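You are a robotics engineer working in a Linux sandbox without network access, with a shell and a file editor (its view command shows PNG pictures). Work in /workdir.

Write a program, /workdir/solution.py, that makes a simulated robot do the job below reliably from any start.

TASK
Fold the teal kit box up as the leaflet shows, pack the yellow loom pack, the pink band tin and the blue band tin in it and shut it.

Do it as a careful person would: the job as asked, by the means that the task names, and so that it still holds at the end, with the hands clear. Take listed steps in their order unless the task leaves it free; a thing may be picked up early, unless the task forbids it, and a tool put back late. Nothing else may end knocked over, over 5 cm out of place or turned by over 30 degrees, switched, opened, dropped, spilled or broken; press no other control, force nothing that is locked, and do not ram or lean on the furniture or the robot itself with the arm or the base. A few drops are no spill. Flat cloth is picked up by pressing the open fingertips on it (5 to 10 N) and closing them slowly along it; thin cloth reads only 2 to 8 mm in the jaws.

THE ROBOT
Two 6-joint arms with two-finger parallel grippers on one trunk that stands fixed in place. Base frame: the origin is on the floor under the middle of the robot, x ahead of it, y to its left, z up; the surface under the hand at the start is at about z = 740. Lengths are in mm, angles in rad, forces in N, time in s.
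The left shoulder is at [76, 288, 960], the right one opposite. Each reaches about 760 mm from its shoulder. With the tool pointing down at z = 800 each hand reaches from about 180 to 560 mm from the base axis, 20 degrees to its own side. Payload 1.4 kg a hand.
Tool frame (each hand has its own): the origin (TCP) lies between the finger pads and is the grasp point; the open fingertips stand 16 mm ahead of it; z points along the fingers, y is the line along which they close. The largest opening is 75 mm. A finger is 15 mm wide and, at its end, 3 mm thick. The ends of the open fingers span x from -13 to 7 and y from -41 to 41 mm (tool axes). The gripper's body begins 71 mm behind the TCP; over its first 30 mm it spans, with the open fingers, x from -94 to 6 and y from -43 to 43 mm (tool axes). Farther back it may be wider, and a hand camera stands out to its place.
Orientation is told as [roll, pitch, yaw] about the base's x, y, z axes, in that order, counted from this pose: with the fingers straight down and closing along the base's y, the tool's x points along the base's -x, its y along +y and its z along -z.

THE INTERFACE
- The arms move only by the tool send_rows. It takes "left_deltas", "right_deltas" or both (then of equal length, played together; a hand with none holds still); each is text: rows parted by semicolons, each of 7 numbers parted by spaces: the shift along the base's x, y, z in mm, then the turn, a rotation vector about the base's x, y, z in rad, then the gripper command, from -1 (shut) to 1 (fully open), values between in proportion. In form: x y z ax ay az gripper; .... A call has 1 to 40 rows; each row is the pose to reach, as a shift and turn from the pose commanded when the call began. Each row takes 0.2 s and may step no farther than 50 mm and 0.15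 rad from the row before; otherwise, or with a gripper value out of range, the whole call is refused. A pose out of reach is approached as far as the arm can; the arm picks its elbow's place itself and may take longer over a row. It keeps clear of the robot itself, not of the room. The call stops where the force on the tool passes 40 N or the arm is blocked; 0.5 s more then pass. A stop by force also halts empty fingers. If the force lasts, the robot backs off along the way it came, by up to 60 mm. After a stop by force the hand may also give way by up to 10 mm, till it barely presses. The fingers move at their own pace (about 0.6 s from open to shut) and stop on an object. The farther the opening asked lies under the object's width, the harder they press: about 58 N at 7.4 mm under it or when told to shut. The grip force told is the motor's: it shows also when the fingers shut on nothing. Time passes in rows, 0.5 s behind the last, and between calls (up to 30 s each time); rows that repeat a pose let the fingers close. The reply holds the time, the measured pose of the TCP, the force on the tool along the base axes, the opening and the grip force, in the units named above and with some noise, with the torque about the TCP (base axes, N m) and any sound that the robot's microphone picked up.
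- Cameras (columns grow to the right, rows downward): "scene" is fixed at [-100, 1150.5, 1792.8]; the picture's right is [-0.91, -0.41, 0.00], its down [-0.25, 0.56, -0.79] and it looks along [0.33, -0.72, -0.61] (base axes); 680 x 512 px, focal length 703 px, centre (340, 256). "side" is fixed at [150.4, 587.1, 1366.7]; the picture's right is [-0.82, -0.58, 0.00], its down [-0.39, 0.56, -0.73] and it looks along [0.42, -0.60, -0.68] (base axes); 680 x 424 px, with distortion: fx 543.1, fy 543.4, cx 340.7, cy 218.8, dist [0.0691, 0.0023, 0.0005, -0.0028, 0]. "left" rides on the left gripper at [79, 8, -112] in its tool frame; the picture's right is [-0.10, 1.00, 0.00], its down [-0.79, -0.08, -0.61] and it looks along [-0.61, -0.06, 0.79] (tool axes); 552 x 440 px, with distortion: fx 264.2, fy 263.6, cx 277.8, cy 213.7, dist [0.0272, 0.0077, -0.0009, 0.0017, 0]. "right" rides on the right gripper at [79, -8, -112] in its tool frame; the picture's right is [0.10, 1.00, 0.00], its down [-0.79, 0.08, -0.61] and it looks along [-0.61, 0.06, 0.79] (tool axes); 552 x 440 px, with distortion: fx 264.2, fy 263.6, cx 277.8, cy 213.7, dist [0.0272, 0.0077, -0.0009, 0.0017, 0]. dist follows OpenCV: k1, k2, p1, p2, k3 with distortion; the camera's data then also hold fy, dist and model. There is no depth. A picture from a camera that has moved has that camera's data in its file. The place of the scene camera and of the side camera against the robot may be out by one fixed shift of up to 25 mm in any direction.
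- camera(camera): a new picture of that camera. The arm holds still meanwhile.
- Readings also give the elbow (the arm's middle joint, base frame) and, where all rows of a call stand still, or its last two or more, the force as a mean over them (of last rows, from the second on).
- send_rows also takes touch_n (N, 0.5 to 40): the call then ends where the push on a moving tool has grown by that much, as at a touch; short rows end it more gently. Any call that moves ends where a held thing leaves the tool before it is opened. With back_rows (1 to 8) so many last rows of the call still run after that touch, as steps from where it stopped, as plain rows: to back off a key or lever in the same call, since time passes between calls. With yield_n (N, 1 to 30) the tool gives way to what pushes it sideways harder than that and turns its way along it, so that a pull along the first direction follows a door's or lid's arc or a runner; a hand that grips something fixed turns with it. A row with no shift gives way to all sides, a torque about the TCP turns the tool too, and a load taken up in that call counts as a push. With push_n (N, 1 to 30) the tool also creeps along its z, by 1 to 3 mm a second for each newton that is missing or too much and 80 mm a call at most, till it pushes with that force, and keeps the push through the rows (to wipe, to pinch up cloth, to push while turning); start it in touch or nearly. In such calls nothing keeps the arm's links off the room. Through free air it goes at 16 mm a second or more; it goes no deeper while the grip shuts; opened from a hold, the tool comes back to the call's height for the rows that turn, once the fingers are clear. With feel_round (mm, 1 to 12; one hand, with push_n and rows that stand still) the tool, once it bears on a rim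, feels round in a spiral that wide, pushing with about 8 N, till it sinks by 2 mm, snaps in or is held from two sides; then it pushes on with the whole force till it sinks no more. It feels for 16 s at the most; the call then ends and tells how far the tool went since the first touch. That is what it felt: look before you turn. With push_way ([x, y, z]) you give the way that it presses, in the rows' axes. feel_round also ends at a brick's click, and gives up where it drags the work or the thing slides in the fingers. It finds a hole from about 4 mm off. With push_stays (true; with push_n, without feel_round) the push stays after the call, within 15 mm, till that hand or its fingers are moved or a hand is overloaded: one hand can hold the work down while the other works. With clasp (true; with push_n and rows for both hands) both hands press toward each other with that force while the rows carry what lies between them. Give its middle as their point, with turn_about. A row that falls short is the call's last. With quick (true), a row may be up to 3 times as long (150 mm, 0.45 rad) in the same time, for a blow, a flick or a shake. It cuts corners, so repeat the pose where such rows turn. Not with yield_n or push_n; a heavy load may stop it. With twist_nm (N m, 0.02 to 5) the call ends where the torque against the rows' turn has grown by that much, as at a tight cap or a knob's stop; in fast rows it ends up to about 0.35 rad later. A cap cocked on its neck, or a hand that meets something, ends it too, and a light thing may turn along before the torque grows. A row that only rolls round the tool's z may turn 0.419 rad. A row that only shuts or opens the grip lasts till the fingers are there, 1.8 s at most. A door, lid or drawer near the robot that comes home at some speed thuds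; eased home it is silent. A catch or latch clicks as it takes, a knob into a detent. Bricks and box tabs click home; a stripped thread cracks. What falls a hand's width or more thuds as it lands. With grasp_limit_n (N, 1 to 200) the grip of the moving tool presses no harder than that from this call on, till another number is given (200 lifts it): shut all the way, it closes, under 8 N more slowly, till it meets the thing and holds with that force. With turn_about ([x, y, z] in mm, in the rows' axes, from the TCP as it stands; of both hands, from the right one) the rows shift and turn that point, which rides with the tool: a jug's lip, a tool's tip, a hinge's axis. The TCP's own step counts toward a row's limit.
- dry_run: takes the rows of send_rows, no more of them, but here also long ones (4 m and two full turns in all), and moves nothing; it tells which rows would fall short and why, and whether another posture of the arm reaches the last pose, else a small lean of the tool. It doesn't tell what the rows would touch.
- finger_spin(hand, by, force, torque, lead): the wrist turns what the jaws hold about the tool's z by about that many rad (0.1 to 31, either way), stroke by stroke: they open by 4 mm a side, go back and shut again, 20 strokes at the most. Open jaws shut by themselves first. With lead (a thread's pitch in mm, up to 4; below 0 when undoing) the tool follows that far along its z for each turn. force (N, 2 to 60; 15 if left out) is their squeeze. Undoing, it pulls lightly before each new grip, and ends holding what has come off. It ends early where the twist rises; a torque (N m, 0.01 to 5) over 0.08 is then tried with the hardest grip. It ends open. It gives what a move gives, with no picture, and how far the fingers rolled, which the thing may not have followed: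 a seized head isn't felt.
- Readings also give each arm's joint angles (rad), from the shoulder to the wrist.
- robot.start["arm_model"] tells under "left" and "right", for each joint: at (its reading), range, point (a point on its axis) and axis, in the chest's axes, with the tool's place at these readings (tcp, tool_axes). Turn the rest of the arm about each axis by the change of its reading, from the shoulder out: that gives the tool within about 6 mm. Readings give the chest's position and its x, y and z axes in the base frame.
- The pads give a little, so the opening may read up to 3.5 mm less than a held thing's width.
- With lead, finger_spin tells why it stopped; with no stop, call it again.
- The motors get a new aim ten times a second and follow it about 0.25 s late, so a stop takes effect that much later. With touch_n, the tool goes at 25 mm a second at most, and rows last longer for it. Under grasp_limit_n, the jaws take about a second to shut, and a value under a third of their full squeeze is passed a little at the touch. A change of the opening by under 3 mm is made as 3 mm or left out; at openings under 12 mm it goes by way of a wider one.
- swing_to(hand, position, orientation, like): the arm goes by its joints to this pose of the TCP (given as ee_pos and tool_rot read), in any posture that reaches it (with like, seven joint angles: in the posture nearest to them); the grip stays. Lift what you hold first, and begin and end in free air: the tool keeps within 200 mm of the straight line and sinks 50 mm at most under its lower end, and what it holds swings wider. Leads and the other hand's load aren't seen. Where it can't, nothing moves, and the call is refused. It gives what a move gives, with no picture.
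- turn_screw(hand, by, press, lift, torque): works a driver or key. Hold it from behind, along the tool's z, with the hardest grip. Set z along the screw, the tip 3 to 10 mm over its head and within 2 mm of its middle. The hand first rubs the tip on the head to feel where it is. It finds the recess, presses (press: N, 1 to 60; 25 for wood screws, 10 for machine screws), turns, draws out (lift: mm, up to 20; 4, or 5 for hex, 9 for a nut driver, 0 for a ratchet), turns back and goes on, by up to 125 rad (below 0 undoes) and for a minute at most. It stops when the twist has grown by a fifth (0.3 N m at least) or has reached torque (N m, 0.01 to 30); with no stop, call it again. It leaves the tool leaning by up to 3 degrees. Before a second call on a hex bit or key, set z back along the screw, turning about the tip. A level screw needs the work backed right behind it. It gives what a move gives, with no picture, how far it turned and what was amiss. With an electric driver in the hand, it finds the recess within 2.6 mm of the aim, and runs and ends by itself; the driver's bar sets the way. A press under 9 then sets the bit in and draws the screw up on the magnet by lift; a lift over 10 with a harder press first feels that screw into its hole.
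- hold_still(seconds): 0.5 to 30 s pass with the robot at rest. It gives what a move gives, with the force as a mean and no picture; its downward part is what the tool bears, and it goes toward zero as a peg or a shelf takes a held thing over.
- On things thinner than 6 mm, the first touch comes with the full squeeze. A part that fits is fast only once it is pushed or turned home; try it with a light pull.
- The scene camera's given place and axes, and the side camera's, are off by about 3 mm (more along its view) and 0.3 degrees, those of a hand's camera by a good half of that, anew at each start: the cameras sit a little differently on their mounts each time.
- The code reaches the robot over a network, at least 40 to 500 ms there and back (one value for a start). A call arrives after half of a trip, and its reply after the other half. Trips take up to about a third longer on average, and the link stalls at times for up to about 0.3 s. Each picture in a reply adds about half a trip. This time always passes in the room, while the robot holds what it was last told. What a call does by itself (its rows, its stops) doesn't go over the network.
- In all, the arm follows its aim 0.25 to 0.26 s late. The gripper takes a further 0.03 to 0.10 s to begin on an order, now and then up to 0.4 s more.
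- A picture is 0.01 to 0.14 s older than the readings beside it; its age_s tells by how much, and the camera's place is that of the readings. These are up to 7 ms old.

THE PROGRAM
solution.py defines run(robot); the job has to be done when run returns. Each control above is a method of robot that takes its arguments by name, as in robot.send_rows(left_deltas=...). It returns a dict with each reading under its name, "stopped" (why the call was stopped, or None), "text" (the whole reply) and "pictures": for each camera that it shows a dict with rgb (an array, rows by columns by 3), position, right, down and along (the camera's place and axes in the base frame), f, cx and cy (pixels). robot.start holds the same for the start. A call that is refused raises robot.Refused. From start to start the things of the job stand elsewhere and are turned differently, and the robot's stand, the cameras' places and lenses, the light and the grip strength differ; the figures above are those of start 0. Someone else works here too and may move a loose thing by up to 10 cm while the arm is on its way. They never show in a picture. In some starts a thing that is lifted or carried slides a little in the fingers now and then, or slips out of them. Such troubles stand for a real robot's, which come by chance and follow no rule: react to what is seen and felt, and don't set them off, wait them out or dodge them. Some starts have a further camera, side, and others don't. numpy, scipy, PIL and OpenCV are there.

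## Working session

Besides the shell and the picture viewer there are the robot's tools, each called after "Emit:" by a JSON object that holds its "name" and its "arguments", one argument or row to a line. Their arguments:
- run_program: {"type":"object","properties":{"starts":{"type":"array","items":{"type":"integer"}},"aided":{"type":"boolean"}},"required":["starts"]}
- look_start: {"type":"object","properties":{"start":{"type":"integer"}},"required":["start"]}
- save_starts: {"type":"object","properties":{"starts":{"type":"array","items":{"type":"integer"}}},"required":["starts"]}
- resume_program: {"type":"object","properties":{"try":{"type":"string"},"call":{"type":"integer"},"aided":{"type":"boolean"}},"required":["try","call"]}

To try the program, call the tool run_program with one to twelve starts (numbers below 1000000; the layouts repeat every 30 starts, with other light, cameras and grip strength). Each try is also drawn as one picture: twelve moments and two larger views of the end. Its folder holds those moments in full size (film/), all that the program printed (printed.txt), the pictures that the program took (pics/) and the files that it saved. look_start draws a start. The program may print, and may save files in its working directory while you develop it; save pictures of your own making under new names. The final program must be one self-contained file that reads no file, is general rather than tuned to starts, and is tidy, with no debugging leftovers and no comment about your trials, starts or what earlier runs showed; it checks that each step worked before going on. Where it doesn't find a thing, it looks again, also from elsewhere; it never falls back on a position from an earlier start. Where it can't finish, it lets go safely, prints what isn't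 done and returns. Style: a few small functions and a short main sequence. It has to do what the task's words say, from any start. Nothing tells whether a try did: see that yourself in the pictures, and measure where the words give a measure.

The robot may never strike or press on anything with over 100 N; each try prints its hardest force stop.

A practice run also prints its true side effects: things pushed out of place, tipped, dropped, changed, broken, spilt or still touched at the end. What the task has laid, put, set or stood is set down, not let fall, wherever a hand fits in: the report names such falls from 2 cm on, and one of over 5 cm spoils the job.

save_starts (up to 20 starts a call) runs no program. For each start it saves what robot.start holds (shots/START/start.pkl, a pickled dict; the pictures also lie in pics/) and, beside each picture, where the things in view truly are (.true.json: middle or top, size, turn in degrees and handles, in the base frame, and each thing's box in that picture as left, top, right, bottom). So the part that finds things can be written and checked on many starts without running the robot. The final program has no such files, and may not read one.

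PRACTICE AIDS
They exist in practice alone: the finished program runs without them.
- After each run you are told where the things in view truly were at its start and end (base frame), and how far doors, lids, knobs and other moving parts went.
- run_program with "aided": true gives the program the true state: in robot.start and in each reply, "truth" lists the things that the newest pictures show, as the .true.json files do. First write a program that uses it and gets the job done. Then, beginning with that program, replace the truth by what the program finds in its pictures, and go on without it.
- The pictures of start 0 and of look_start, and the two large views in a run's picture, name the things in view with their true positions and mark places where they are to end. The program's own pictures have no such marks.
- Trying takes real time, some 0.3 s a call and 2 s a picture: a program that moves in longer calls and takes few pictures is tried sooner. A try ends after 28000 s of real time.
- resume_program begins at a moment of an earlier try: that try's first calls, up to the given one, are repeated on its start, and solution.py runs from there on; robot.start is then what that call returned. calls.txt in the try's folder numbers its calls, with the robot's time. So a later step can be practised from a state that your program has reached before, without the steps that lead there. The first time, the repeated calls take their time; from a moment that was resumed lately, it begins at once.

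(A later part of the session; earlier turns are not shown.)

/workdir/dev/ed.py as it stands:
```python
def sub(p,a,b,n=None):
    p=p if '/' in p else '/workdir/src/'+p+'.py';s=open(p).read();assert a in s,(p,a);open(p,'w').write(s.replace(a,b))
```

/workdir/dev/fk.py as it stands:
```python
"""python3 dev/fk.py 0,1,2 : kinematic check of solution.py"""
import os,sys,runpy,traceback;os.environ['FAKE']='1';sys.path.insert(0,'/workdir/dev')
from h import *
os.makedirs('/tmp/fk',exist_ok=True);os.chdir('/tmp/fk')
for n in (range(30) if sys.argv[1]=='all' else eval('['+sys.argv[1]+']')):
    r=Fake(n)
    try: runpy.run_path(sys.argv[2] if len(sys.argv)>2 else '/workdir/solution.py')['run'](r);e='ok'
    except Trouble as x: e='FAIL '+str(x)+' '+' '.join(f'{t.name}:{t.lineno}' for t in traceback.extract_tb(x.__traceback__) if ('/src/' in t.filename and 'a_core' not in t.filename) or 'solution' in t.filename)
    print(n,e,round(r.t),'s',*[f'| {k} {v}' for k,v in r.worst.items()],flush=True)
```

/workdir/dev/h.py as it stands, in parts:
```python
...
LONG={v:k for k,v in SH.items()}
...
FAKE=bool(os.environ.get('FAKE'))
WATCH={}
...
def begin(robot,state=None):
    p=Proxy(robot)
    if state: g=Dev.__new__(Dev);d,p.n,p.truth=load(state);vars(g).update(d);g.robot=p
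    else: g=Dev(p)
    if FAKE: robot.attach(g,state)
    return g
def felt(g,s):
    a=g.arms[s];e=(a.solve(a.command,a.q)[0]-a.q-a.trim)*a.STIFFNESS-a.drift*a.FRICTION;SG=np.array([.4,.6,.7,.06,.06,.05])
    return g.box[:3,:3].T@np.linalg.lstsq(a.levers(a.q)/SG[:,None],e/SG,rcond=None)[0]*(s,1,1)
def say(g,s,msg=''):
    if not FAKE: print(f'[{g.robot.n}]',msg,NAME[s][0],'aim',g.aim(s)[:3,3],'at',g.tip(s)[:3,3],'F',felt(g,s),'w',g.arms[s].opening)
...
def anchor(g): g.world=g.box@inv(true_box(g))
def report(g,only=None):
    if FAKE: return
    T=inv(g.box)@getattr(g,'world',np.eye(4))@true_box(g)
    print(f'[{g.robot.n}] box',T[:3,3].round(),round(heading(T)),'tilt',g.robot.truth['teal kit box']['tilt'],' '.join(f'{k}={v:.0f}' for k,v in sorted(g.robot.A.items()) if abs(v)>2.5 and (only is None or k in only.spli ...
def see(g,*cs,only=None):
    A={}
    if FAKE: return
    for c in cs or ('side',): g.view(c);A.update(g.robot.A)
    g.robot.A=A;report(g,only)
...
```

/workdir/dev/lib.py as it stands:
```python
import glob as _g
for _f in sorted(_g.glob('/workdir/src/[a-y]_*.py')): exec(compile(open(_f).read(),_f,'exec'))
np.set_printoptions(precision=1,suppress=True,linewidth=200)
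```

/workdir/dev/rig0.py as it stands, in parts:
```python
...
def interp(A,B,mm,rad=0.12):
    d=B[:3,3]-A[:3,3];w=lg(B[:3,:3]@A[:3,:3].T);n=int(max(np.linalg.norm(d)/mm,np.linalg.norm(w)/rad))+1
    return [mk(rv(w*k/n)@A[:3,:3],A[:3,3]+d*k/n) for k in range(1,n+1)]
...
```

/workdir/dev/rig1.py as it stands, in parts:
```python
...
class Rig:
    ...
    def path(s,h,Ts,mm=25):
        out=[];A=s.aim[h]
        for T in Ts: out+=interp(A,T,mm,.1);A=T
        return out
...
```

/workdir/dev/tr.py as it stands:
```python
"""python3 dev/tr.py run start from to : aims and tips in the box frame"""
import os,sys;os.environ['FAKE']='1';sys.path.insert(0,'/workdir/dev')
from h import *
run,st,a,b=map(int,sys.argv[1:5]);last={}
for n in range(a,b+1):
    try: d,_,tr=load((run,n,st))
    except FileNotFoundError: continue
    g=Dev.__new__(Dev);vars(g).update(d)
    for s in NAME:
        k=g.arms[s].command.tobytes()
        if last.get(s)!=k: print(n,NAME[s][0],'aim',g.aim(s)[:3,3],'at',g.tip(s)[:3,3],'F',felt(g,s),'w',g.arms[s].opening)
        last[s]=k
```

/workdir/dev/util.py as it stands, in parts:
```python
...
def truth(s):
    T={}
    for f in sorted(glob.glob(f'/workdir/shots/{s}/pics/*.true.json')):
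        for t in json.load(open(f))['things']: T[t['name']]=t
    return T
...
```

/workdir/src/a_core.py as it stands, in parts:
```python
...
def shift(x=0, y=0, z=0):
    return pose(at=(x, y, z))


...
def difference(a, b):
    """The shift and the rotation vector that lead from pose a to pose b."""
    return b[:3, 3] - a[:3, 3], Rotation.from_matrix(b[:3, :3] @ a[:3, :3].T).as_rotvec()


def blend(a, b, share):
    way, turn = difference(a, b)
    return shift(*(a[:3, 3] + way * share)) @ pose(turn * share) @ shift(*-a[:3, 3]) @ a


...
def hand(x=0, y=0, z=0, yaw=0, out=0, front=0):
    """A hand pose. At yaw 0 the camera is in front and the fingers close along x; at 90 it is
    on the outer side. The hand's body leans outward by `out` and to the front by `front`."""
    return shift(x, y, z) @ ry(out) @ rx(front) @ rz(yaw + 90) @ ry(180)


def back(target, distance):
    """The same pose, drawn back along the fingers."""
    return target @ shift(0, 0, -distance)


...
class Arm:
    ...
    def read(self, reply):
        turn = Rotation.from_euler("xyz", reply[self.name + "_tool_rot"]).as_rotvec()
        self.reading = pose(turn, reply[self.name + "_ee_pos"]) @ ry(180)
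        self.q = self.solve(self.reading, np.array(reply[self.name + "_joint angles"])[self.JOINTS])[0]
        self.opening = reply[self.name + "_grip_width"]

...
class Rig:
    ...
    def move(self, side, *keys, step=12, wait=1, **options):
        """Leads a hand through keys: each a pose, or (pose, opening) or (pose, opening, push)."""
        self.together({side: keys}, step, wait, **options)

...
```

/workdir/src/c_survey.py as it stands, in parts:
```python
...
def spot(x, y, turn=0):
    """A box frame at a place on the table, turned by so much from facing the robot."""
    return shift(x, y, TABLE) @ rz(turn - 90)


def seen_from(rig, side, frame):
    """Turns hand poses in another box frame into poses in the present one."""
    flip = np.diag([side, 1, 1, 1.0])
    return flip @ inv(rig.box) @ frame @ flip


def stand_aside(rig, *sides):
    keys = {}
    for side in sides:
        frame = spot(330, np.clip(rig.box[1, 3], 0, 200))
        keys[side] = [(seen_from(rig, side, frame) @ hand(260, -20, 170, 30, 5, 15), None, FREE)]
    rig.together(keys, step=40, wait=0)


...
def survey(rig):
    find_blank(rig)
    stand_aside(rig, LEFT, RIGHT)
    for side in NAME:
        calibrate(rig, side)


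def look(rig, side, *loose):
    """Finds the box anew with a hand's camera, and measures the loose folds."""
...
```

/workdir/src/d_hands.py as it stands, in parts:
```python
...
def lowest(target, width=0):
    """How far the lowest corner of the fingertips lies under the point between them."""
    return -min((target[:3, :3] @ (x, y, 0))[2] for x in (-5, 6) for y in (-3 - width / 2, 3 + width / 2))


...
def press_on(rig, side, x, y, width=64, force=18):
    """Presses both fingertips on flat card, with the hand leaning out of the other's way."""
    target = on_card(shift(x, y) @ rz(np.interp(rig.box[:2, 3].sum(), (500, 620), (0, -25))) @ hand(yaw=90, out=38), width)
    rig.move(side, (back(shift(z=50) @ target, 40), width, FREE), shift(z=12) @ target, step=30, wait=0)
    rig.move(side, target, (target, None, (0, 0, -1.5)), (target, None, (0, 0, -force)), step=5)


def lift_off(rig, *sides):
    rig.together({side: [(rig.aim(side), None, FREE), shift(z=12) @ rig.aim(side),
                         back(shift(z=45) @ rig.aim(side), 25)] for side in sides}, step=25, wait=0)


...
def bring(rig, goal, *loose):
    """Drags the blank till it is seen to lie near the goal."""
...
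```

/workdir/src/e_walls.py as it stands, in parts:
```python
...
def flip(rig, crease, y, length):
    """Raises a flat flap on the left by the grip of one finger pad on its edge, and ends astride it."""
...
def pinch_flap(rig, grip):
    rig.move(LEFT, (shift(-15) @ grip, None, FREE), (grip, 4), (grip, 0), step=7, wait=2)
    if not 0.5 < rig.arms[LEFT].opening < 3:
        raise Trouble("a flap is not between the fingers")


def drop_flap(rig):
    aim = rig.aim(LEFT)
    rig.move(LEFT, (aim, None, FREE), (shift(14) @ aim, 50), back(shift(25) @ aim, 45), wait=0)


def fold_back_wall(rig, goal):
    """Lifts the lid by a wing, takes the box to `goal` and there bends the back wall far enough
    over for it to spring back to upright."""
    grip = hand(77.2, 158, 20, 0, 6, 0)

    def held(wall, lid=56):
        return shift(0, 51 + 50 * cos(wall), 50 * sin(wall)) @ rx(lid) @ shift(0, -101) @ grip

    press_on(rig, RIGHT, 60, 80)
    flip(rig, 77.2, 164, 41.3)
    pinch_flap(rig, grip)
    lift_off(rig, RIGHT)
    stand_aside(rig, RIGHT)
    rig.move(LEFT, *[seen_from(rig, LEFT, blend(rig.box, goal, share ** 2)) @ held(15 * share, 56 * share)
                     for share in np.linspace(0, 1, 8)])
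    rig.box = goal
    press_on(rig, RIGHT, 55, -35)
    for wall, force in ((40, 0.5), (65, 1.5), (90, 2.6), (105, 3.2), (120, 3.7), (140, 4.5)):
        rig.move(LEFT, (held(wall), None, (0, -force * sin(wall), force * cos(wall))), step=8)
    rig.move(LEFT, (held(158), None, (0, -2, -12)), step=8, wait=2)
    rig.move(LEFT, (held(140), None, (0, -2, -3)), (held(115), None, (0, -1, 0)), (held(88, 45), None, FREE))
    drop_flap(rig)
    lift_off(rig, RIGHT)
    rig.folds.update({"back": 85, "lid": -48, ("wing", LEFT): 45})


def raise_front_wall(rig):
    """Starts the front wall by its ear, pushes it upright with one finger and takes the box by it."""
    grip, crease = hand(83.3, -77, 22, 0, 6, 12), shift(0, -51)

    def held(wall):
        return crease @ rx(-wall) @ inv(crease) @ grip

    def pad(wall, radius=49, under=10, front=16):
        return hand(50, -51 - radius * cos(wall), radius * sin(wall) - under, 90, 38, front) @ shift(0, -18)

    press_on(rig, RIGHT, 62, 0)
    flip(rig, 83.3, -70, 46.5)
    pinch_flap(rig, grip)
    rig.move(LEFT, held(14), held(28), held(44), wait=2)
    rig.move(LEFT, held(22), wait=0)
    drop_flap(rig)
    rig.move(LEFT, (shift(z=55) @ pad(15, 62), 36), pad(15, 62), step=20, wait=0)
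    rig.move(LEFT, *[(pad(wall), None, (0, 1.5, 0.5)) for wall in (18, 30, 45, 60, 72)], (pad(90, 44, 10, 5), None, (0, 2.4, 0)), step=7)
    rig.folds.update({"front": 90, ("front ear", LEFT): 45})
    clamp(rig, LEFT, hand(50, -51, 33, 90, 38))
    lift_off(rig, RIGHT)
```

View /workdir/runs/079_start14/film.png

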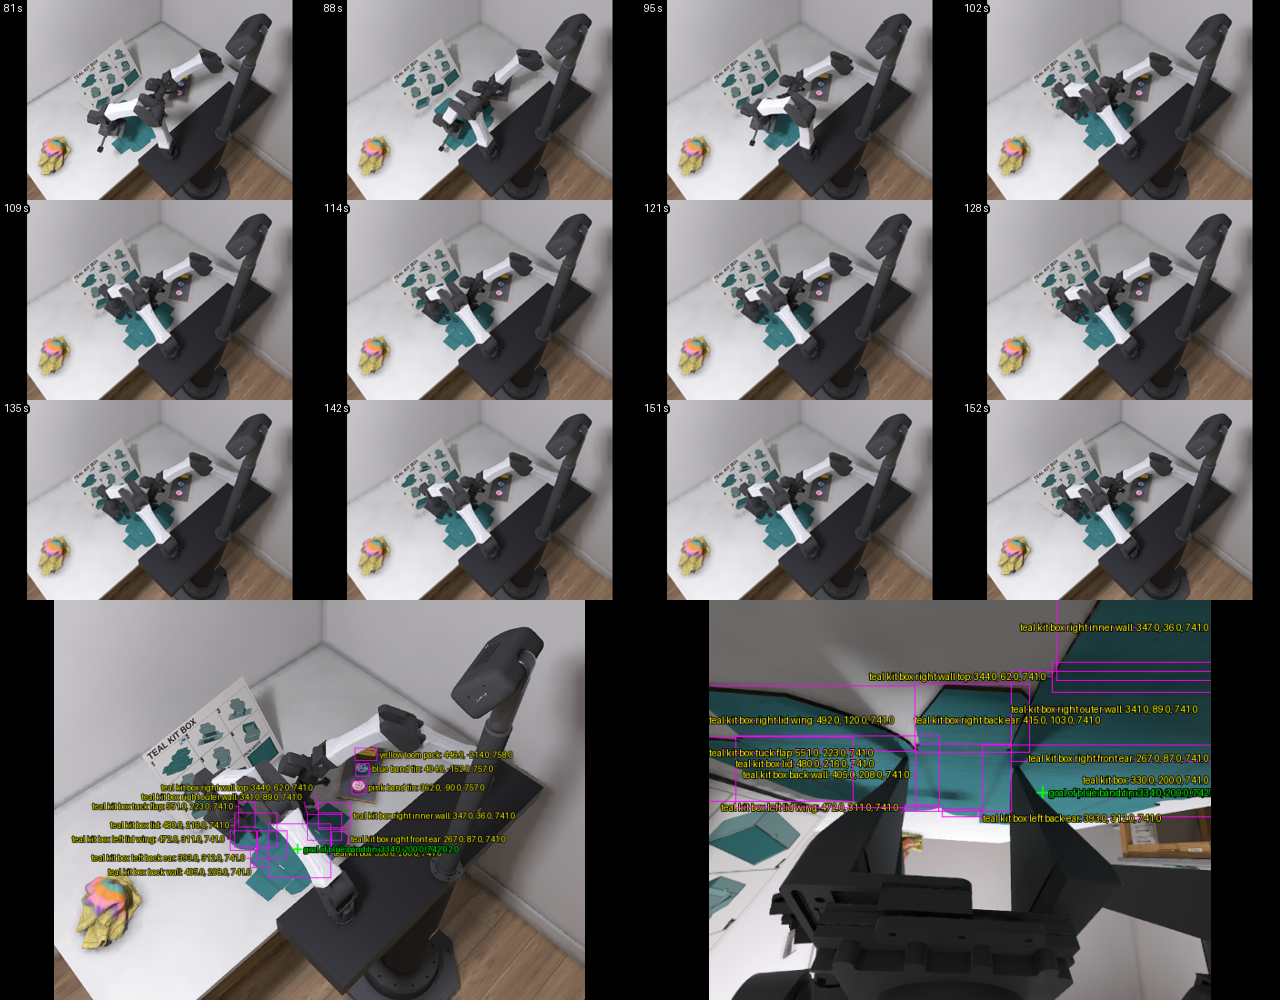

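```bash
cd /workdir; python3 dev/tr.py 77 14 92 115; cat > solution.py <<'E'
import sys;sys.path.insert(0,'/workdir/dev')
from h import *
def run(robot):
    g=begin(robot,(79,99,14));crease,y,length=77.2,164,41.3
    turned = hand(out=4, front=6);table=.9
    def pad(reach, height):
        return shift(crease + reach, y, height + lowest(turned)) @ turned @ shift(0, 27.5)
    def arc(angle, force, under=0):
        push = (-force * cos(angle) - angle / 60 * sin(angle), 0, angle / 60 * cos(angle) - force * sin(angle))
        return pad(length * cos(angle), table + length * sin(angle) - under), None, push
    def o():
        say(g,LEFT);d=difference(g.aim(LEFT),g.tip(LEFT))[1];print('   turn',np.degrees(d));see(g,'left')
    o()
    for a in (0,4,8,12,18,25):
        g.move(LEFT,arc(a,5),step=4);o()
E
```

```text
93 l aim [112.4  70.   52.8] at [112.4  70.   52.5] F [ 0.  -0.1  0.2] w 56.6
93 r aim [66.  -0.   4.2] at [67.5 -3.   2.4] F [ -0.4   0.3 -12.7] w 63.7
95 l aim [112.4  70.   14.8] at [111.8  68.4  15. ] F [ 0.1  0.1 -0.2] w 56.6
97 l aim [110.4  70.    1.8] at [110.7  68.2   2.9] F [-0.   0.3 -2.9] w 56.6
99 l aim [102.4  70.    2.9] at [101.9  68.3   3.5] F [-4.8 -0.  -2.5] w 54.3
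101 l aim [98.  70.  22.6] at [98.6 69.8 20.4] F [-4.5  0.  -0.1] w 54.1
103 l aim [102.4  70.   24.8] at [102.7  69.8  24.5] F [-0.2  0.2  0.1] w 53.8
105 l aim [112.4  70.   14.8] at [113.4  71.   14.8] F [-0.2 -0.1  0.1] w 53.8
107 l aim [110.4  70.    1.8] at [111.2  69.8   2.5] F [-0.2  0.2 -2.5] w 53.8
109 l aim [102.4  70.    2.5] at [100.9  70.3   3.3] F [-4.8  0.3 -2.6] w 54.1
111 l aim [92.5 70.  29.1] at [93.2 70.  26.9] F [-3.7 -0.1 -0.5] w 54.1
113 l aim [71.8 70.  37.2] at [70.7 69.1 35.3] F [-1.4  0.1  0.6] w 53.8
115 l aim [83.3 77.  22. ] at [86.2 76.8 21.2] F [-0.9  0.1  0.2] w 0.9
```

Emit:
{"name": "resume_program", "arguments": {
  "try": "079_start14",
  "call": 99,
  "aided": true
}}

```text
start 14: the program ran to its end; ended at 115 s after 19 calls; force stops 0; side effects: kit box is still touched; kit box lid is still touched; picture: runs/080_start14/film.png
truly, at the start (base frame, mm): teal kit box middle [350.0, 238.0, 741.0], turned -121.0 degrees; yellow loom pack middle [446.0, -214.0, 758.0], turned -146.0 degrees; teal kit box inside top [354.0, 236.0, 742.0], turned -121.0 degrees; pink band tin middle [362.0, -90.0, 757.0], turned -146.0 degrees; blue band tin middle [404.0, -152.0, 757.0], turned -146.0 degrees; teal kit box right outer wall middle [294.0, 142.0, 741.0], turned to -0.0 degrees (shut 90.0, open 0.0); teal kit box right wall top middle [280.0, 119.0, 741.0], turned to -0.0 degrees (shut 90.0, open 0.0); teal kit box right inner wall middle [266.0, 96.0, 741.0], turned to -0.0 degrees (shut 90.0, open 0.0); teal kit box right back ear middle [361.0, 109.0, 741.0], turned to 0.0 degrees (shut 90.0, open 0.0); teal kit box right front ear middle [233.0, 185.0, 741.0], turned to -0.0 degrees (shut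 90.0, open 0.0); teal kit box back wall middle [416.0, 199.0, 741.0], turned to -0.0 degrees (shut 90.0, open 0.0); teal kit box front wall middle [285.0, 276.0, 741.0], turned to 0.0 degrees (shut 90.0, open 0.0); teal kit box right lid wing middle [433.0, 78.0, 741.0], turned to 0.0 degrees (shut 90.0, open 0.0); teal kit box lid middle [480.0, 161.0, 741.0], turned to -0.0 degrees (shut 90.0, open 0.0); teal kit box left outer wall middle [407.0, 333.0, 741.0], turned to -0.0 degrees (shut 90.0, open 0.0); teal kit box left back ear middle [468.0, 291.0, 741.0], turned to 0.0 degrees (shut 90.0, open 0.0)
truly, at the end (base frame, mm): teal kit box middle [329.0, 200.0, 741.0], turned -84.0 degrees; yellow loom pack middle [446.0, -214.0, 758.0], turned -146.0 degrees; teal kit box inside top [333.0, 200.0, 742.0], turned -84.0 degrees; pink band tin middle [362.0, -90.0, 757.0], turned -146.0 degrees; blue band tin middle [404.0, -152.0, 757.0], turned -146.0 degrees; teal kit box right back ear middle [415.0, 103.0, 741.0], turned to 0.1 degrees (shut 90.0, open 0.0); teal kit box left lid wing middle [471.0, 311.0, 741.0], turned to 0.0 degrees (shut 90.0, open 0.0); teal kit box back wall middle [405.0, 208.0, 741.0], turned to -0.0 degrees (shut 90.0, open 0.0); teal kit box lid middle [479.0, 216.0, 741.0], turned to 0.0 degrees (shut 90.0, open 0.0); teal kit box right lid wing middle [492.0, 121.0, 741.0], turned to 0.1 degrees (shut 90.0, open 0.0); teal kit box right outer wall middle [341.0, 89.0, 741.0], turned to 0.0 degrees (shut 90.0, open 0.0); teal kit box left back ear middle [392.0, 312.0, 741.0], turned to 0.0 degrees (shut 90.0, open 0.0); teal kit box tuck flap middle [551.0, 223.0, 741.0], turned to 0.0 degrees (shut 90.0, open 0.0); teal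 kit box right wall top middle [344.0, 62.0, 741.0], turned to 0.1 degrees (shut 90.0, open 0.0); teal kit box right inner wall middle [347.0, 36.0, 741.0], turned to -0.0 degrees (shut 90.0, open 0.0); teal kit box right front ear middle [267.0, 87.0, 741.0], turned to 0.0 degrees (shut 90.0, open 0.0)
truly, parts that move: teal kit box right outer wall turns from 90 (shut) to 0 (open) degrees: -0 at the start, -0 to -0 on the way, 0 at the end; teal kit box right wall top turns from 90 (shut) to 0 (open) degrees: -0 at the start, -0 to 0.1 on the way, 0.1 at the end; teal kit box right inner wall turns from 90 (shut) to 0 (open) degrees: -0 at the start, -0 to -0 on the way, -0 at the end; teal kit box right back ear turns from 90 (shut) to 0 (open) degrees: 0 at the start, 0 to 0.1 on the way, 0.1 at the end; teal kit box right front ear turns from 90 (shut) to 0 (open) degrees: -0 at the start, -0 to -0 on the way, 0 at the end; teal kit box back wall turns from 90 (shut) to 0 (open) degrees: -0 at the start, -0 to -0 on the way, -0 at the end; teal kit box front wall turns from 90 (shut) to 0 (open) degrees: 0 at the start, 0 to 0 on the way, 0 at the end; teal kit box right lid wing turns from 90 (shut) to 0 (open) degrees: 0 at the start, 0 to 0.1 on the way, 0.1 at the end
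[99]  l aim [ 91.1 164.    3.7] at [ 89.4 162.3   4. ] F [-4.7  0.2 -2.2] w 54.3
   turn [-0.3  0.3  0.1]
[100] box [-0.  1.  0.] 0 tilt 0 
[102]  l aim [ 91.1 164.    3.7] at [ 89.3 162.6   4.5] F [-4.8  0.2 -0.4] w 54.3
   turn [-0.2  0.1  0.1]
[103] box [-1.  1.  0.] 0 tilt 0 
[105]  l aim [ 91.  164.    6.5] at [ 89.2 162.8   6.1] F [-4.8  0.3 -0.2] w 54.1
   turn [-0.4  0.1  0.1]
[106] box [-1.  1.  0.] 0 tilt 0 
[108]  l aim [ 90.7 164.    9.4] at [ 89.3 163.1   7.4] F [-4.8  0.3  0.3] w 54.3
   turn [-0.5  0.1 -0.1]
[109] box [-1.  1.  0.] 0 tilt 0 llw=4
[111]  l aim [ 90.2 164.   12.2] at [ 89.  163.    8.5] F [-4.7  0.1  0.8] w 54.1
   turn [-0.5  0.1 -0.1]
[112] box [-1.  1.  0.] 0 tilt 0 llw=5
[114]  l aim [ 89.  164.   16.4] at [ 88.5 163.   11.1] F [-4.6 -0.1  1.1] w 54.3
   turn [-0.4  0.1 -0.1]
[115] box [-1.  1.  0.] 0 tilt 0 llw=9
[117]  l aim [ 87.2 164.   21.1] at [ 66.3 160.9  16.9] F [-1.3  0.3  0.8] w 53.8
   turn [-0.9  3.3  1. ]
[118] box [-1.  1.  0.] 0 tilt 0
```

```bash
cd /workdir; cat > /tmp/flip.py <<'E'
import sys;sys.path.insert(0,'/workdir/dev')
from h import *
def trial(g,crease,y,length,out=4,front=6,w=55,down=2,side=5,F=5,yaw=0,top=25,step=4):
    turned = hand(yaw=yaw,out=out, front=front)
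    def pad(reach, height):
        return shift(crease + reach, y, height + lowest(turned)) @ turned @ shift(0, w/2)
    def felt_(): return (g.tip(LEFT)@shift(0,-w/2))[[0, 2], 3]-(crease,lowest(turned))
    def arc(angle, force, under=0):
        push = (-force * cos(angle) - angle / 60 * sin(angle), 0, angle / 60 * cos(angle) - force * sin(angle))
        return pad(length * cos(angle), table + length * sin(angle) - under), None, push
    g.move(LEFT, (pad(length + 10, 12), w, FREE), step=20, wait=0)
    g.move(LEFT, pad(length + 9, 1), (pad(length + 6, -1), None, (0, 0, -down)), step=4)
    a=felt_();table=a[1]
    g.move(LEFT, (pad(length, table), None, (-side, 0, -down)), step=4);b=felt_()
    g.move(LEFT, arc(0, F), *[arc(t,F) for t in np.linspace(0,top,3)[1:]], step=step);c=felt_()
    g.move(LEFT, (pad(length, 22), None, FREE), wait=0)
    ok=norm(c-(0,table))>length-9
    print(dict(out=out,front=front,w=w,down=down,side=side,F=F,yaw=yaw,step=step),a,b,c,'HELD' if ok else '')
    return ok
E
cp /tmp/flip.py dev/fliptest.py; cat > solution.py <<'E'
import sys;sys.path.insert(0,'/workdir/dev')
from fliptest import *
def run(robot):
    g=begin(robot,(79,95,14))
    for k in (dict(F=2.5,side=3.5),dict(F=8,side=8),dict(out=10),dict(front=0),dict(down=5,side=10),dict(out=2,w=75,front=0,down=4,side=8)):
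        if trial(g,77.2,164,41.3,**k): break
    see(g,'left')
E
```

```text
(no output)
```

Emit:
{"name": "resume_program", "arguments": {
  "try": "079_start14",
  "call": 95,
  "aided": true
}}

```text
start 14: the program ran to its end; ended at 118 s after 21 calls; force stops 0; side effects: kit box is still touched; kit box lid is still touched; picture: runs/081_start14/film.png
truly, at the start (base frame, mm): teal kit box middle [350.0, 238.0, 741.0], turned -121.0 degrees; yellow loom pack middle [446.0, -214.0, 758.0], turned -146.0 degrees; teal kit box inside top [354.0, 236.0, 742.0], turned -121.0 degrees; pink band tin middle [362.0, -90.0, 757.0], turned -146.0 degrees; blue band tin middle [404.0, -152.0, 757.0], turned -146.0 degrees; teal kit box right outer wall middle [294.0, 142.0, 741.0], turned to -0.0 degrees (shut 90.0, open 0.0); teal kit box right wall top middle [280.0, 119.0, 741.0], turned to -0.0 degrees (shut 90.0, open 0.0); teal kit box right inner wall middle [266.0, 96.0, 741.0], turned to -0.0 degrees (shut 90.0, open 0.0); teal kit box right back ear middle [361.0, 109.0, 741.0], turned to 0.0 degrees (shut 90.0, open 0.0); teal kit box right front ear middle [233.0, 185.0, 741.0], turned to -0.0 degrees (shut 90.0, open 0.0); teal kit box back wall middle [416.0, 199.0, 741.0], turned to -0.0 degrees (shut 90.0, open 0.0); teal kit box front wall middle [285.0, 276.0, 741.0], turned to 0.0 degrees (shut 90.0, open 0.0); teal kit box right lid wing middle [433.0, 78.0, 741.0], turned to 0.0 degrees (shut 90.0, open 0.0); teal kit box lid middle [480.0, 161.0, 741.0], turned to -0.0 degrees (shut 90.0, open 0.0); teal kit box left outer wall middle [407.0, 333.0, 741.0], turned to -0.0 degrees (shut 90.0, open 0.0); teal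 kit box left back ear middle [468.0, 291.0, 741.0], turned to 0.0 degrees (shut 90.0, open 0.0)
truly, at the end (base frame, mm): teal kit box middle [330.0, 200.0, 741.0], turned -84.0 degrees; yellow loom pack middle [446.0, -214.0, 758.0], turned -146.0 degrees; teal kit box inside top [334.0, 200.0, 742.0], turned -84.0 degrees; pink band tin middle [362.0, -90.0, 757.0], turned -146.0 degrees; blue band tin middle [404.0, -152.0, 757.0], turned -146.0 degrees; teal kit box left lid wing middle [472.0, 311.0, 741.0], turned to 0.1 degrees (shut 90.0, open 0.0); teal kit box right back ear middle [415.0, 103.0, 741.0], turned to 0.1 degrees (shut 90.0, open 0.0); teal kit box back wall middle [406.0, 208.0, 741.0], turned to -0.0 degrees (shut 90.0, open 0.0); teal kit box right lid wing middle [492.0, 120.0, 741.0], turned to 0.2 degrees (shut 90.0, open 0.0); teal kit box right outer wall middle [341.0, 90.0, 741.0], turned to 0.0 degrees (shut 90.0, open 0.0); teal kit box left back ear middle [394.0, 312.0, 741.0], turned to 0.0 degrees (shut 90.0, open 0.0); teal kit box lid middle [480.0, 215.0, 741.0], turned to 0.0 degrees (shut 90.0, open 0.0); teal kit box right wall top middle [344.0, 62.0, 741.0], turned to 0.1 degrees (shut 90.0, open 0.0); teal kit box tuck flap middle [552.0, 222.0, 741.0], turned to 0.0 degrees (shut 90.0, open 0.0); teal kit box right inner wall middle [347.0, 36.0, 741.0], turned to -0.0 degrees (shut 90.0, open 0.0); teal kit box right front ear middle [267.0, 88.0, 741.0], turned to 0.0 degrees (shut 90.0, open 0.0)
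truly, parts that move: teal kit box right outer wall turns from 90 (shut) to 0 (open) degrees: -0 at the start, -0 to -0 on the way, 0 at the end; teal kit box right wall top turns from 90 (shut) to 0 (open) degrees: -0 at the start, -0 to 0.1 on the way, 0.1 at the end; teal kit box right inner wall turns from 90 (shut) to 0 (open) degrees: -0 at the start, -0 to -0 on the way, -0 at the end; teal kit box right back ear turns from 90 (shut) to 0 (open) degrees: 0 at the start, 0 to 0.1 on the way, 0.1 at the end; teal kit box right front ear turns from 90 (shut) to 0 (open) degrees: -0 at the start, -0 to -0 on the way, 0 at the end; teal kit box back wall turns from 90 (shut) to 0 (open) degrees: -0 at the start, -0 to -0 on the way, -0 at the end; teal kit box front wall turns from 90 (shut) to 0 (open) degrees: 0 at the start, 0 to 0 on the way, 0 at the end; teal kit box right lid wing turns from 90 (shut) to 0 (open) degrees: 0 at the start, 0 to 0.2 on the way, 0.2 at the end
{'out': 4, 'front': 6, 'w': 55, 'down': 2, 'side': 3.5, 'F': 2.5, 'yaw': 0, 'step': 4} [49.6  0.9] [40.3  1.1] [27.9 14.8] 
{'out': 4, 'front': 6, 'w': 55, 'down': 2, 'side': 8, 'F': 8, 'yaw': 0, 'step': 4} [49.3  0.7] [37.9  1.1] [36.1 11. ] HELD
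[116] box [-1.  2.  0.] 0 tilt 0
```

```bash
cd /workdir; cat > solution.py <<'E'
import sys;sys.path.insert(0,'/workdir/dev')
from h import *
def run(robot):
    g=begin(robot,(79,97,14));crease,y,length=77.2,164,41.3
    turned = hand(out=4, front=6);table=.9
    def pad(reach, height):
        return shift(crease + reach, y, height + lowest(turned)) @ turned @ shift(0, 27.5)
    def arc(angle, force, under=0):
        push = (-force * cos(angle) - angle / 60 * sin(angle), 0, angle / 60 * cos(angle) - force * sin(angle))
        return pad(length * cos(angle), table + length * sin(angle) - under), None, push
    def o():
        say(g,LEFT);see(g,'left');print({k:round(v,1) for k,v in g.robot.A.items() if abs(v)>.4})
    g.move(LEFT,(pad(length, table), None, (-8, 0, -2)),step=4);o()
    for a in (0,8,16,22,28,34,40):
        g.move(LEFT,arc(a,8),step=4);o()
    g.move(LEFT, (pad(length+5, 32), None, FREE));o()
E
```

```text
(no output)
```

Emit:
{"name": "resume_program", "arguments": {
  "try": "079_start14",
  "call": 97,
  "aided": true
}}

```text
start 14: the program ran to its end; ended at 118 s after 27 calls; force stops 0; side effects: kit box is still touched; kit box lid is still touched; picture: runs/082_start14/film.png
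truly, at the start (base frame, mm): teal kit box middle [350.0, 238.0, 741.0], turned -121.0 degrees; yellow loom pack middle [446.0, -214.0, 758.0], turned -146.0 degrees; teal kit box inside top [354.0, 236.0, 742.0], turned -121.0 degrees; pink band tin middle [362.0, -90.0, 757.0], turned -146.0 degrees; blue band tin middle [404.0, -152.0, 757.0], turned -146.0 degrees; teal kit box right outer wall middle [294.0, 142.0, 741.0], turned to -0.0 degrees (shut 90.0, open 0.0); teal kit box right wall top middle [280.0, 119.0, 741.0], turned to -0.0 degrees (shut 90.0, open 0.0); teal kit box right inner wall middle [266.0, 96.0, 741.0], turned to -0.0 degrees (shut 90.0, open 0.0); teal kit box right back ear middle [361.0, 109.0, 741.0], turned to 0.0 degrees (shut 90.0, open 0.0); teal kit box right front ear middle [233.0, 185.0, 741.0], turned to -0.0 degrees (shut 90.0, open 0.0); teal kit box back wall middle [416.0, 199.0, 741.0], turned to -0.0 degrees (shut 90.0, open 0.0); teal kit box front wall middle [285.0, 276.0, 741.0], turned to 0.0 degrees (shut 90.0, open 0.0); teal kit box right lid wing middle [433.0, 78.0, 741.0], turned to 0.0 degrees (shut 90.0, open 0.0); teal kit box lid middle [480.0, 161.0, 741.0], turned to -0.0 degrees (shut 90.0, open 0.0); teal kit box left outer wall middle [407.0, 333.0, 741.0], turned to -0.0 degrees (shut 90.0, open 0.0); teal kit box left back ear middle [468.0, 291.0, 741.0], turned to 0.0 degrees (shut 90.0, open 0.0)
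truly, at the end (base frame, mm): teal kit box middle [331.0, 200.0, 741.0], turned -85.0 degrees; yellow loom pack middle [446.0, -214.0, 758.0], turned -146.0 degrees; teal kit box inside top [335.0, 201.0, 742.0], turned -85.0 degrees; pink band tin middle [362.0, -90.0, 757.0], turned -146.0 degrees; blue band tin middle [404.0, -152.0, 757.0], turned -146.0 degrees; teal kit box right back ear middle [415.0, 102.0, 741.0], turned to 0.1 degrees (shut 90.0, open 0.0); teal kit box left lid wing middle [474.0, 310.0, 743.0], turned to 4.9 degrees (shut 90.0, open 0.0); teal kit box back wall middle [407.0, 207.0, 741.0], turned to -0.0 degrees (shut 90.0, open 0.0); teal kit box right lid wing middle [492.0, 119.0, 741.0], turned to 0.2 degrees (shut 90.0, open 0.0); teal kit box right outer wall middle [341.0, 90.0, 741.0], turned to 0.0 degrees (shut 90.0, open 0.0); teal kit box left back ear middle [395.0, 312.0, 741.0], turned to 0.0 degrees (shut 90.0, open 0.0); teal kit box right wall top middle [344.0, 63.0, 741.0], turned to 0.1 degrees (shut 90.0, open 0.0); teal kit box lid middle [481.0, 214.0, 741.0], turned to 0.0 degrees (shut 90.0, open 0.0); teal kit box right inner wall middle [346.0, 36.0, 741.0], turned to -0.0 degrees (shut 90.0, open 0.0); teal kit box tuck flap middle [552.0, 221.0, 741.0], turned to 0.0 degrees (shut 90.0, open 0.0); teal kit box right front ear middle [266.0, 89.0, 741.0], turned to 0.0 degrees (shut 90.0, open 0.0)
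truly, parts that move: teal kit box right outer wall turns from 90 (shut) to 0 (open) degrees: -0 at the start, -0 to -0 on the way, 0 at the end; teal kit box right wall top turns from 90 (shut) to 0 (open) degrees: -0 at the start, -0 to 0.1 on the way, 0.1 at the end; teal kit box right inner wall turns from 90 (shut) to 0 (open) degrees: -0 at the start, -0 to -0 on the way, -0 at the end; teal kit box right back ear turns from 90 (shut) to 0 (open) degrees: 0 at the start, 0 to 0.1 on the way, 0.1 at the end; teal kit box right front ear turns from 90 (shut) to 0 (open) degrees: -0 at the start, -0 to -0 on the way, 0 at the end; teal kit box back wall turns from 90 (shut) to 0 (open) degrees: -0 at the start, -0 to -0 on the way, -0 at the end; teal kit box front wall turns from 90 (shut) to 0 (open) degrees: 0 at the start, 0 to 0 on the way, 0 at the end; teal kit box right lid wing turns from 90 (shut) to 0 (open) degrees: 0 at the start, 0 to 0.2 on the way, 0.2 at the end
[99]  l aim [ 91.1 164.    3.7] at [ 87.6 163.7   4.3] F [-7.3  0.2 -2.2] w 54.3
[100] box [-1.  2.  0.] 0 tilt 0 
{}
[102]  l aim [ 91.1 164.    3.7] at [ 87.  164.6   5.5] F [-7.2  0.2 -0.7] w 54.3
[103] box [-1.  2.  0.] 0 tilt 0 
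{'llw': 1.2}
[105]  l aim [ 90.7 164.    9.4] at [ 86.1 166.    6.8] F [-7.3 -0.3  0.5] w 54.5
[106] box [-1.  2.  0.] 0 tilt 0 llw=3
{'llw': 2.6}
[108]  l aim [ 89.5 164.   15. ] at [ 86.1 166.2   9.7] F [-7.1 -0.7  0.7] w 54.3
[109] box [-1.  3.  0.] -1 tilt 0 llw=6
{'llw': 6.3}
[111]  l aim [ 88.1 164.   19.1] at [ 85.5 166.3  12.5] F [-7.1 -0.9  0.6] w 54.5
[112] box [-1.  3.  0.] -1 tilt 0 llw=11
{'llw': 10.6}
[114]  l aim [ 86.2 164.   23. ] at [ 84.4 166.2  16.6] F [-7.  -0.5 -0.2] w 54.3
[115] box [-1.  3.  0.] -1 tilt 0 llw=16
{'llw': 16.4}
[117]  l aim [ 84.  164.   26.7] at [ 83.4 166.3  19.5] F [-6.9 -0.8 -0.6] w 54.3
[118] box [-1.  3.  0.] -1 tilt 0 llw=21
{'llw': 21.1}
[120]  l aim [ 81.4 164.   30.2] at [ 48.7 159.8  24.2] F [-1.3 -0.1 -0.5] w 53.8
[121] box [-1.  3.  0.] -1 tilt 0 llw=5
{'llw': 4.9}
[123]  l aim [ 96.1 164.   34.8] at [ 93.7 163.   32.9] F [0.3 0.1 0.8] w 53.8
[124] box [-1.  3.  0.] -1 tilt 0 llw=5
{'llw': 4.9}
```

```bash
cd /workdir; python3 - <<'E'
import sys;sys.path.insert(0,'/workdir/dev')
from ed import sub
sub('e_walls','''        rig.move(LEFT, (pad(length, table), None, (-2, 0, -2)), (pad(length, table), None, (-5, 0, -2)), step=4)
        # The first stroke only sets the edge off the table, so that the next takes it higher on the pad.
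        rig.move(LEFT, arc(0, 5), arc(12, 5), arc(25, 4.5), *[arc(38, 4, 2)][:stroke], step=4)
        if stroke and norm(felt() - (0, table)) > length - 9:
            rig.move(LEFT, arc(55, 2, 4), arc(70, 1, 9), step=7, wait=0)
''','''        force = (9, 7, 11, 7, 13, 7)[stroke]
        rig.move(LEFT, (pad(length, table), None, (-2, 0, -2)), (pad(length, table), None, (-force, 0, -2)), step=4)
        # The first stroke only sets the edge off the table, so that the next takes it higher on the pad.
        rig.move(LEFT, arc(0, force), arc(15, force), arc(32, force), *[arc(45, 4, 2)][:stroke], step=4)
        if stroke and norm(felt() - (0, table)) > length - 10:
            rig.move(LEFT, arc(58, 2, 4), arc(72, 1, 9), step=7, wait=0)
''')
sub('e_walls','''        push = (-force * cos(angle) - angle / 60 * sin(angle), 0, angle / 60 * cos(angle) - force * sin(angle))
''','''        across = min(angle / 10, 1.5)
        push = (-force * cos(angle) - across * sin(angle), 0, across * cos(angle) - force * sin(angle))
''')
sub('e_walls','press_on(rig, RIGHT, 60, 80)','press_on(rig, RIGHT, 55, 120)')
sub('e_walls','''    drop_flap(rig)
    lift_off(rig, RIGHT)
    rig.folds.update({"back"''','''    drop_flap(rig)
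    rig.folds.update({"back"''')
sub('e_walls','''    press_on(rig, RIGHT, 62, 0)
    flip(rig, 83.3, -70, 46.5)
    pinch_flap(rig, grip)
''','''    flip(rig, 83.3, -70, 46.5)
    pinch_flap(rig, grip)
    lift_off(rig, RIGHT)
    press_on(rig, RIGHT, 62, 0)
''')
E
cat > solution.py <<'E'
import sys;sys.path.insert(0,'/workdir/dev')
from h import *
def loc(g,s,*loose):
    n=look(g,s,*[LONG[k] for k in loose])
    if not FAKE: print('locate',n,{k:round(g.folds[LONG[k]]) for k in loose});report(g)
def ymin(g):
    return np.clip(max(t['centre'][1] for k,t in g.robot.truth.items() if k.endswith(('tin','pack')) and not k.startswith('goal'))+272,80,240)
WATCH.update(fold_back_wall='scene',raise_front_wall='scene',clamp='own')
def run(robot):
    if FAKE: g=begin(robot);survey(g);anchor(g)
    else: g=begin(robot,(73,76,14))
    x,y=g.box[:2,3];bring(g,spot(max(min(x-8,330),x-85),np.clip(y+20,0,max(ymin(g),180)),9));report(g)
    y=ymin(g);fold_back_wall(g,spot(max(388,x-35),y,3+(y-60)*.04));loc(g,LEFT)
    raise_front_wall(g);see(g,'scene')
E
time python3 dev/fk.py 0,2,3,5,7,14,21,25
```

```text
0 ok 179 s
2 ok 180 s
3 ok 179 s
5 FAIL the right hand cannot reach far enough run:13 fold_back_wall:55 press_on:17 60 s
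7 ok 180 s
14 ok 180 s
21 ok 179 s
25 ok 182 s
real	0m54.220s
user	0m54.057s
sys	0m0.263s
```

```bash
cd /workdir; python3 - <<'E'
import sys;sys.path.insert(0,'/workdir/dev')
from ed import sub
sub('e_walls','press_on(rig, RIGHT, 55, 120)','press_on(rig, RIGHT, 58, np.interp(rig.box[:2, 3].sum(), (520, 570), (120, 80)))')
E
time python3 dev/fk.py 5,25,21
```

```text
5 ok 179 s
25 ok 182 s
21 ok 179 s
real	0m22.210s
user	0m22.230s
sys	0m0.136s
```

Emit:
{"name": "resume_program", "arguments": {
  "try": "079_start14",
  "call": 0,
  "aided": true
}}

```text
refused: call: 1 to 153 in that try
```

Emit:
{"name": "resume_program", "arguments": {
  "try": "073_start14",
  "call": 76,
  "aided": true
}}

```text
start 14: the program crashed; ended at 149 s after 69 calls; force stops 0; side effects: kit box is still touched; kit box front is still touched; kit box left dust is still touched; picture: runs/083_start14/film.png
truly, at the start (base frame, mm): teal kit box middle [350.0, 238.0, 741.0], turned -121.0 degrees; yellow loom pack middle [446.0, -214.0, 758.0], turned -146.0 degrees; teal kit box inside top [354.0, 236.0, 742.0], turned -121.0 degrees; pink band tin middle [362.0, -90.0, 757.0], turned -146.0 degrees; blue band tin middle [404.0, -152.0, 757.0], turned -146.0 degrees; teal kit box right outer wall middle [294.0, 142.0, 741.0], turned to -0.0 degrees (shut 90.0, open 0.0); teal kit box right wall top middle [280.0, 119.0, 741.0], turned to -0.0 degrees (shut 90.0, open 0.0); teal kit box right inner wall middle [266.0, 96.0, 741.0], turned to -0.0 degrees (shut 90.0, open 0.0); teal kit box right back ear middle [361.0, 109.0, 741.0], turned to 0.0 degrees (shut 90.0, open 0.0); teal kit box right front ear middle [233.0, 185.0, 741.0], turned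 to -0.0 degrees (shut 90.0, open 0.0); teal kit box back wall middle [416.0, 199.0, 741.0], turned to -0.0 degrees (shut 90.0, open 0.0); teal kit box front wall middle [285.0, 276.0, 741.0], turned to 0.0 degrees (shut 90.0, open 0.0); teal kit box right lid wing middle [433.0, 78.0, 741.0], turned to 0.0 degrees (shut 90.0, open 0.0); teal kit box lid middle [480.0, 161.0, 741.0], turned to -0.0 degrees (shut 90.0, open 0.0); teal kit box left outer wall middle [407.0, 333.0, 741.0], turned to -0.0 degrees (shut 90.0, open 0.0); teal kit box left back ear middle [468.0, 291.0, 741.0], turned to 0.0 degrees (shut 90.0, open 0.0)
truly, at the end (base frame, mm): teal kit box middle [375.0, 191.0, 741.0], turned -79.0 degrees; yellow loom pack middle [446.0, -214.0, 758.0], turned -146.0 degrees; teal kit box inside top [379.0, 192.0, 742.0], turned -79.0 degrees; pink band tin middle [362.0, -90.0, 757.0], turned -146.0 degrees; blue band tin middle [404.0, -152.0, 757.0], turned -146.0 degrees; teal kit box left lid wing middle [417.0, 281.0, 845.0], turned to 82.9 degrees (shut 90.0, open 0.0); teal kit box right outer wall middle [397.0, 83.0, 741.0], turned to 0.2 degrees (shut 90.0, open 0.0); teal kit box right front ear middle [323.0, 73.0, 741.0], turned to 0.2 degrees (shut 90.0, open 0.0); teal kit box front wall middle [301.0, 177.0, 741.0], turned to -0.0 degrees (shut 90.0, open 0.0); teal kit box right wall top middle [403.0, 56.0, 741.0], turned to 0.1 degrees (shut 90.0, open 0.0); teal kit box lid middle [447.0, 206.0, 834.0], turned to -32.8 degrees (shut 90.0, open 0.0); teal kit box right back ear middle [445.0, 98.0, 764.0], turned to 0.1 degrees (shut 90.0, open 0.0); teal kit box left back ear middle [403.0, 305.0, 764.0], turned to 0.0 degrees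 (shut 90.0, open 0.0); teal kit box back wall middle [424.0, 201.0, 766.0], turned to 93.1 degrees (shut 90.0, open 0.0); teal kit box tuck flap middle [482.0, 213.0, 897.0], turned to 0.1 degrees (shut 90.0, open 0.0); teal kit box right inner wall middle [408.0, 30.0, 741.0], turned to -0.0 degrees (shut 90.0, open 0.0)
truly, parts that move: teal kit box right outer wall turns from 90 (shut) to 0 (open) degrees: -0 at the start, -0 to 0.2 on the way, 0.2 at the end; teal kit box right wall top turns from 90 (shut) to 0 (open) degrees: -0 at the start, -0 to 0.1 on the way, 0.1 at the end; teal kit box right inner wall turns from 90 (shut) to 0 (open) degrees: -0 at the start, -0 to -0 on the way, -0 at the end; teal kit box right back ear turns from 90 (shut) to 0 (open) degrees: 0 at the start, 0 to 0.1 on the way, 0.1 at the end; teal kit box right front ear turns from 90 (shut) to 0 (open) degrees: -0 at the start, -0 to 0.2 on the way, 0.2 at the end; teal kit box back wall turns from 90 (shut) to 0 (open) degrees: -0 at the start, -0 to 94 on the way, 93.1 at the end; teal kit box front wall turns from 90 (shut) to 0 (open) degrees: 0 at the start, 0 to 1.2 on the way, -0 at the end; teal kit box right lid wing turns from 90 (shut) to 0 (open) degrees: 0 at the start, 0 to 0.1 on the way, 0.1 at the end
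0 l aim [ 69.5 169.1  71.4] at [ 69.2 166.4  69.2] F [-0.   1.1 -0.6] w 0.9
[122] box [14. 52.  1.] 3 tilt 1 bw=9 l=44 llw=83
[128] fold_back_wall:65 l aim [ 77.2 104.6  90.6] at [ 77.  103.6  87.3] F [ 0.3 -2.7  2.8] w 0.9
[129] box [ 3. -5.  0.] 1 tilt 0 bw=35 l=20 llw=83
[131] fold_back_wall:65 l aim [ 77.2  87.4 103.8] at [ 77.6  87.6 100.6] F [ 0.8 -6.4  4.8] w 0.9
[132] box [ 3. -6.  0.] 1 tilt 0 bw=57 llw=83
[134] fold_back_wall:65 l aim [ 77.2  66.3 108.4] at [ 79.   66.7 106.6] F [ 0.1 -6.1  2.7] w 0.9
[135] box [ 2. -8.  0.] 2 tilt 0 bw=79 l=-23 llw=83
[137] fold_back_wall:65 l aim [ 77.2  53.4 106.7] at [ 80.8  55.1 107.1] F [-0.1 -5.6  1.2] w 1.2
[138] box [  1. -10.   0.] 3 tilt 0 bw=86 l=-31 llw=82
[140] fold_back_wall:65 l aim [ 77.2  41.3 101.7] at [ 80.5  46.4 106.2] F [-0.3 -6.4 -0.5] w 0.9
[141] box [  0. -11.   0.] 3 tilt 0 bw=94 l=-37 llw=82
[143] fold_back_wall:65 l aim [77.2 28.  90.6] at [ 79.6  42.7 105.9] F [-1.  -6.3 -3.9] w 0.9
[144] box [  1. -11.   0.] 3 tilt 0 bw=93 l=-33 llw=83
   ! dry left hand would fall short: row 3, 4, 5, 6 (row 3: the arm would meet the robot's body; short by 13.0 mm and 0.035 rad; no clear posture reaches the last pose from here; it does with the tool turned by [-0.314, 0.367, -0.209] rad about the base axes)
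Traceback (most recent call last):
  File "solution.py", line 13, in run
    y=ymin(g);fold_back_wall(g,spot(max(388,x-35),y,3+(y-60)*.04));loc(g,LEFT)
              ~~~~~~~~~~~~~~^^^^^^^^^^^^^^^^^^^^^^^^^^^^^^^^^^^^^^
  File "/workdir/src/e_walls.py", line 66, in fold_back_wall
    rig.move(LEFT, (held(158), None, (0, -2, -12)), step=8, wait=2)
    ~~~~~~~~^^^^^^^^^^^^^^^^^^^^^^^^^^^^^^^^^^^^^^^^^^^^^^^^^^^^^^^
  File "/workdir/src/a_core.py", line 240, in move
    self.together({side: keys}, step, wait, **options)
    ~~~~~~~~~~~~~^^^^^^^^^^^^^^^^^^^^^^^^^^^^^^^^^^^^^
  File "/workdir/dev/h.py", line 36, in together
    save(g);Rig.together(g,*a,**k);save(g)
            ~~~~~~~~~~~~^^^^^^^^^^
  File "/workdir/src/a_core.py", line 249, in together
    self.send(arms, rows[first:first + 40], options)
    ~~~~~~~~~^^^^^^^^^^^^^^^^^^^^^^^^^^^^^^^^^^^^^^^
  File "/workdir/src/a_core.py", line 281, in send
    raise Trouble("a move would fall short")
lib.Trouble: a move would fall short
```

```bash
cd /workdir; python3 - <<'E'
s=open('/workdir/src/e_walls.py').read()
a=s.index('def fold_back_wall');b=s.index('def raise_front_wall')
s=s[:a]+'''def start_back_wall(rig, goal):
    """Lifts the lid by a wing, takes the box to `goal` and there bends the back wall half way up."""
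    grip = hand(77.2, 158, 20, 0, 6, 0)

    def held(wall, lid):
        return shift(0, 51 + 50 * cos(wall), 50 * sin(wall)) @ rx(lid) @ shift(0, -101) @ grip

    press_on(rig, RIGHT, 58, np.interp(rig.box[:2, 3].sum(), (520, 570), (120, 80)))
    flip(rig, 77.2, 164, 41.3)
    pinch_flap(rig, grip)
    lift_off(rig, RIGHT)
    stand_aside(rig, RIGHT)
    rig.move(LEFT, *[seen_from(rig, LEFT, blend(rig.box, goal, share ** 2)) @ held(15 * share, 56 * share)
                     for share in np.linspace(0, 1, 8)])
    rig.box = goal @ shift(0, -4)
    press_on(rig, RIGHT, 60, 0)
    rig.move(LEFT, (held(45, 56), None, (0, -0.5, 0.5)), (held(65, 56), None, (0, -1.5, 0.5)), (held(85, 56), None, (0, -2.2, 0)))
    rig.move(LEFT, (held(60, 52), None, FREE), held(38, 42), wait=0)
    drop_flap(rig)
    lift_off(rig, RIGHT)
    rig.folds.update({"back": 37, ("wing", LEFT): 43})


def fold_back_wall(rig):
    """Pushes the back wall so far over that it springs back to upright. The finger starts behind
    the lid, since it would bend the ear if it came behind the wall while that leans back."""
    def finger(y, z, ahead=0, down=0, x=64):
        return hand(x, y, z, 0, *(np.interp(x, (64, 180), leans) for leans in ((50, 35), (3, 20)))), 0, (0, -ahead, -down)

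    press_on(rig, RIGHT, 155, 0)
    rig.move(LEFT, finger(100, 70, x=180), finger(112, 14, x=150), step=25, wait=0)
    rig.move(LEFT, finger(112, 14), finger(105, 35), finger(85, 55, 0.7), finger(60, 65, 1.2), finger(46, 62, 1.5))
    rig.move(LEFT, finger(48, 42, 2.2), finger(38, 40, 2.6), finger(26, 36, 2.8, 1), step=8)
    rig.move(LEFT, finger(18, 28, 2.5, 2.5), finger(14, 20, 2, 6), finger(12, 13, 1, 15), step=8, wait=2)
    rig.move(LEFT, finger(16, 28, 1, 2), finger(30, 38), finger(50, 42), finger(72, 40), finger(85, 45, x=160), wait=0)
    rig.folds.update({"back": 87})


'''+s[b:]
open('/workdir/src/e_walls.py','w').write(s)
E
cat > solution.py <<'E'
import sys;sys.path.insert(0,'/workdir/dev')
from h import *
def loc(g,s,*loose):
    n=look(g,s,*[LONG[k] for k in loose])
    if not FAKE: print('locate',n,{k:round(g.folds[LONG[k]]) for k in loose});report(g)
def ymin(g):
    return np.clip(max(t['centre'][1] for k,t in g.robot.truth.items() if k.endswith(('tin','pack')) and not k.startswith('goal'))+272,80,240)
WATCH.update(start_back_wall='own',fold_back_wall='scene',raise_front_wall='scene',clamp='own')
def run(robot):
    if FAKE: g=begin(robot);survey(g);anchor(g)
    else: g=begin(robot,(73,76,14))
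    x,y=g.box[:2,3];bring(g,spot(max(min(x-8,330),x-85),np.clip(y+20,0,max(ymin(g),180)),9));report(g)
    y=ymin(g);start_back_wall(g,spot(max(392,x-31),y,3+(y-60)*.04));fold_back_wall(g);loc(g,LEFT)
    raise_front_wall(g);see(g,'scene')
E
time python3 dev/fk.py 0,2,5,14,21,19
```

```text
0 ok 196 s
2 ok 196 s
5 ok 195 s
14 ok 197 s
21 ok 196 s
19 ok 197 s
real	0m50.629s
user	0m49.078s
sys	0m0.348s
```

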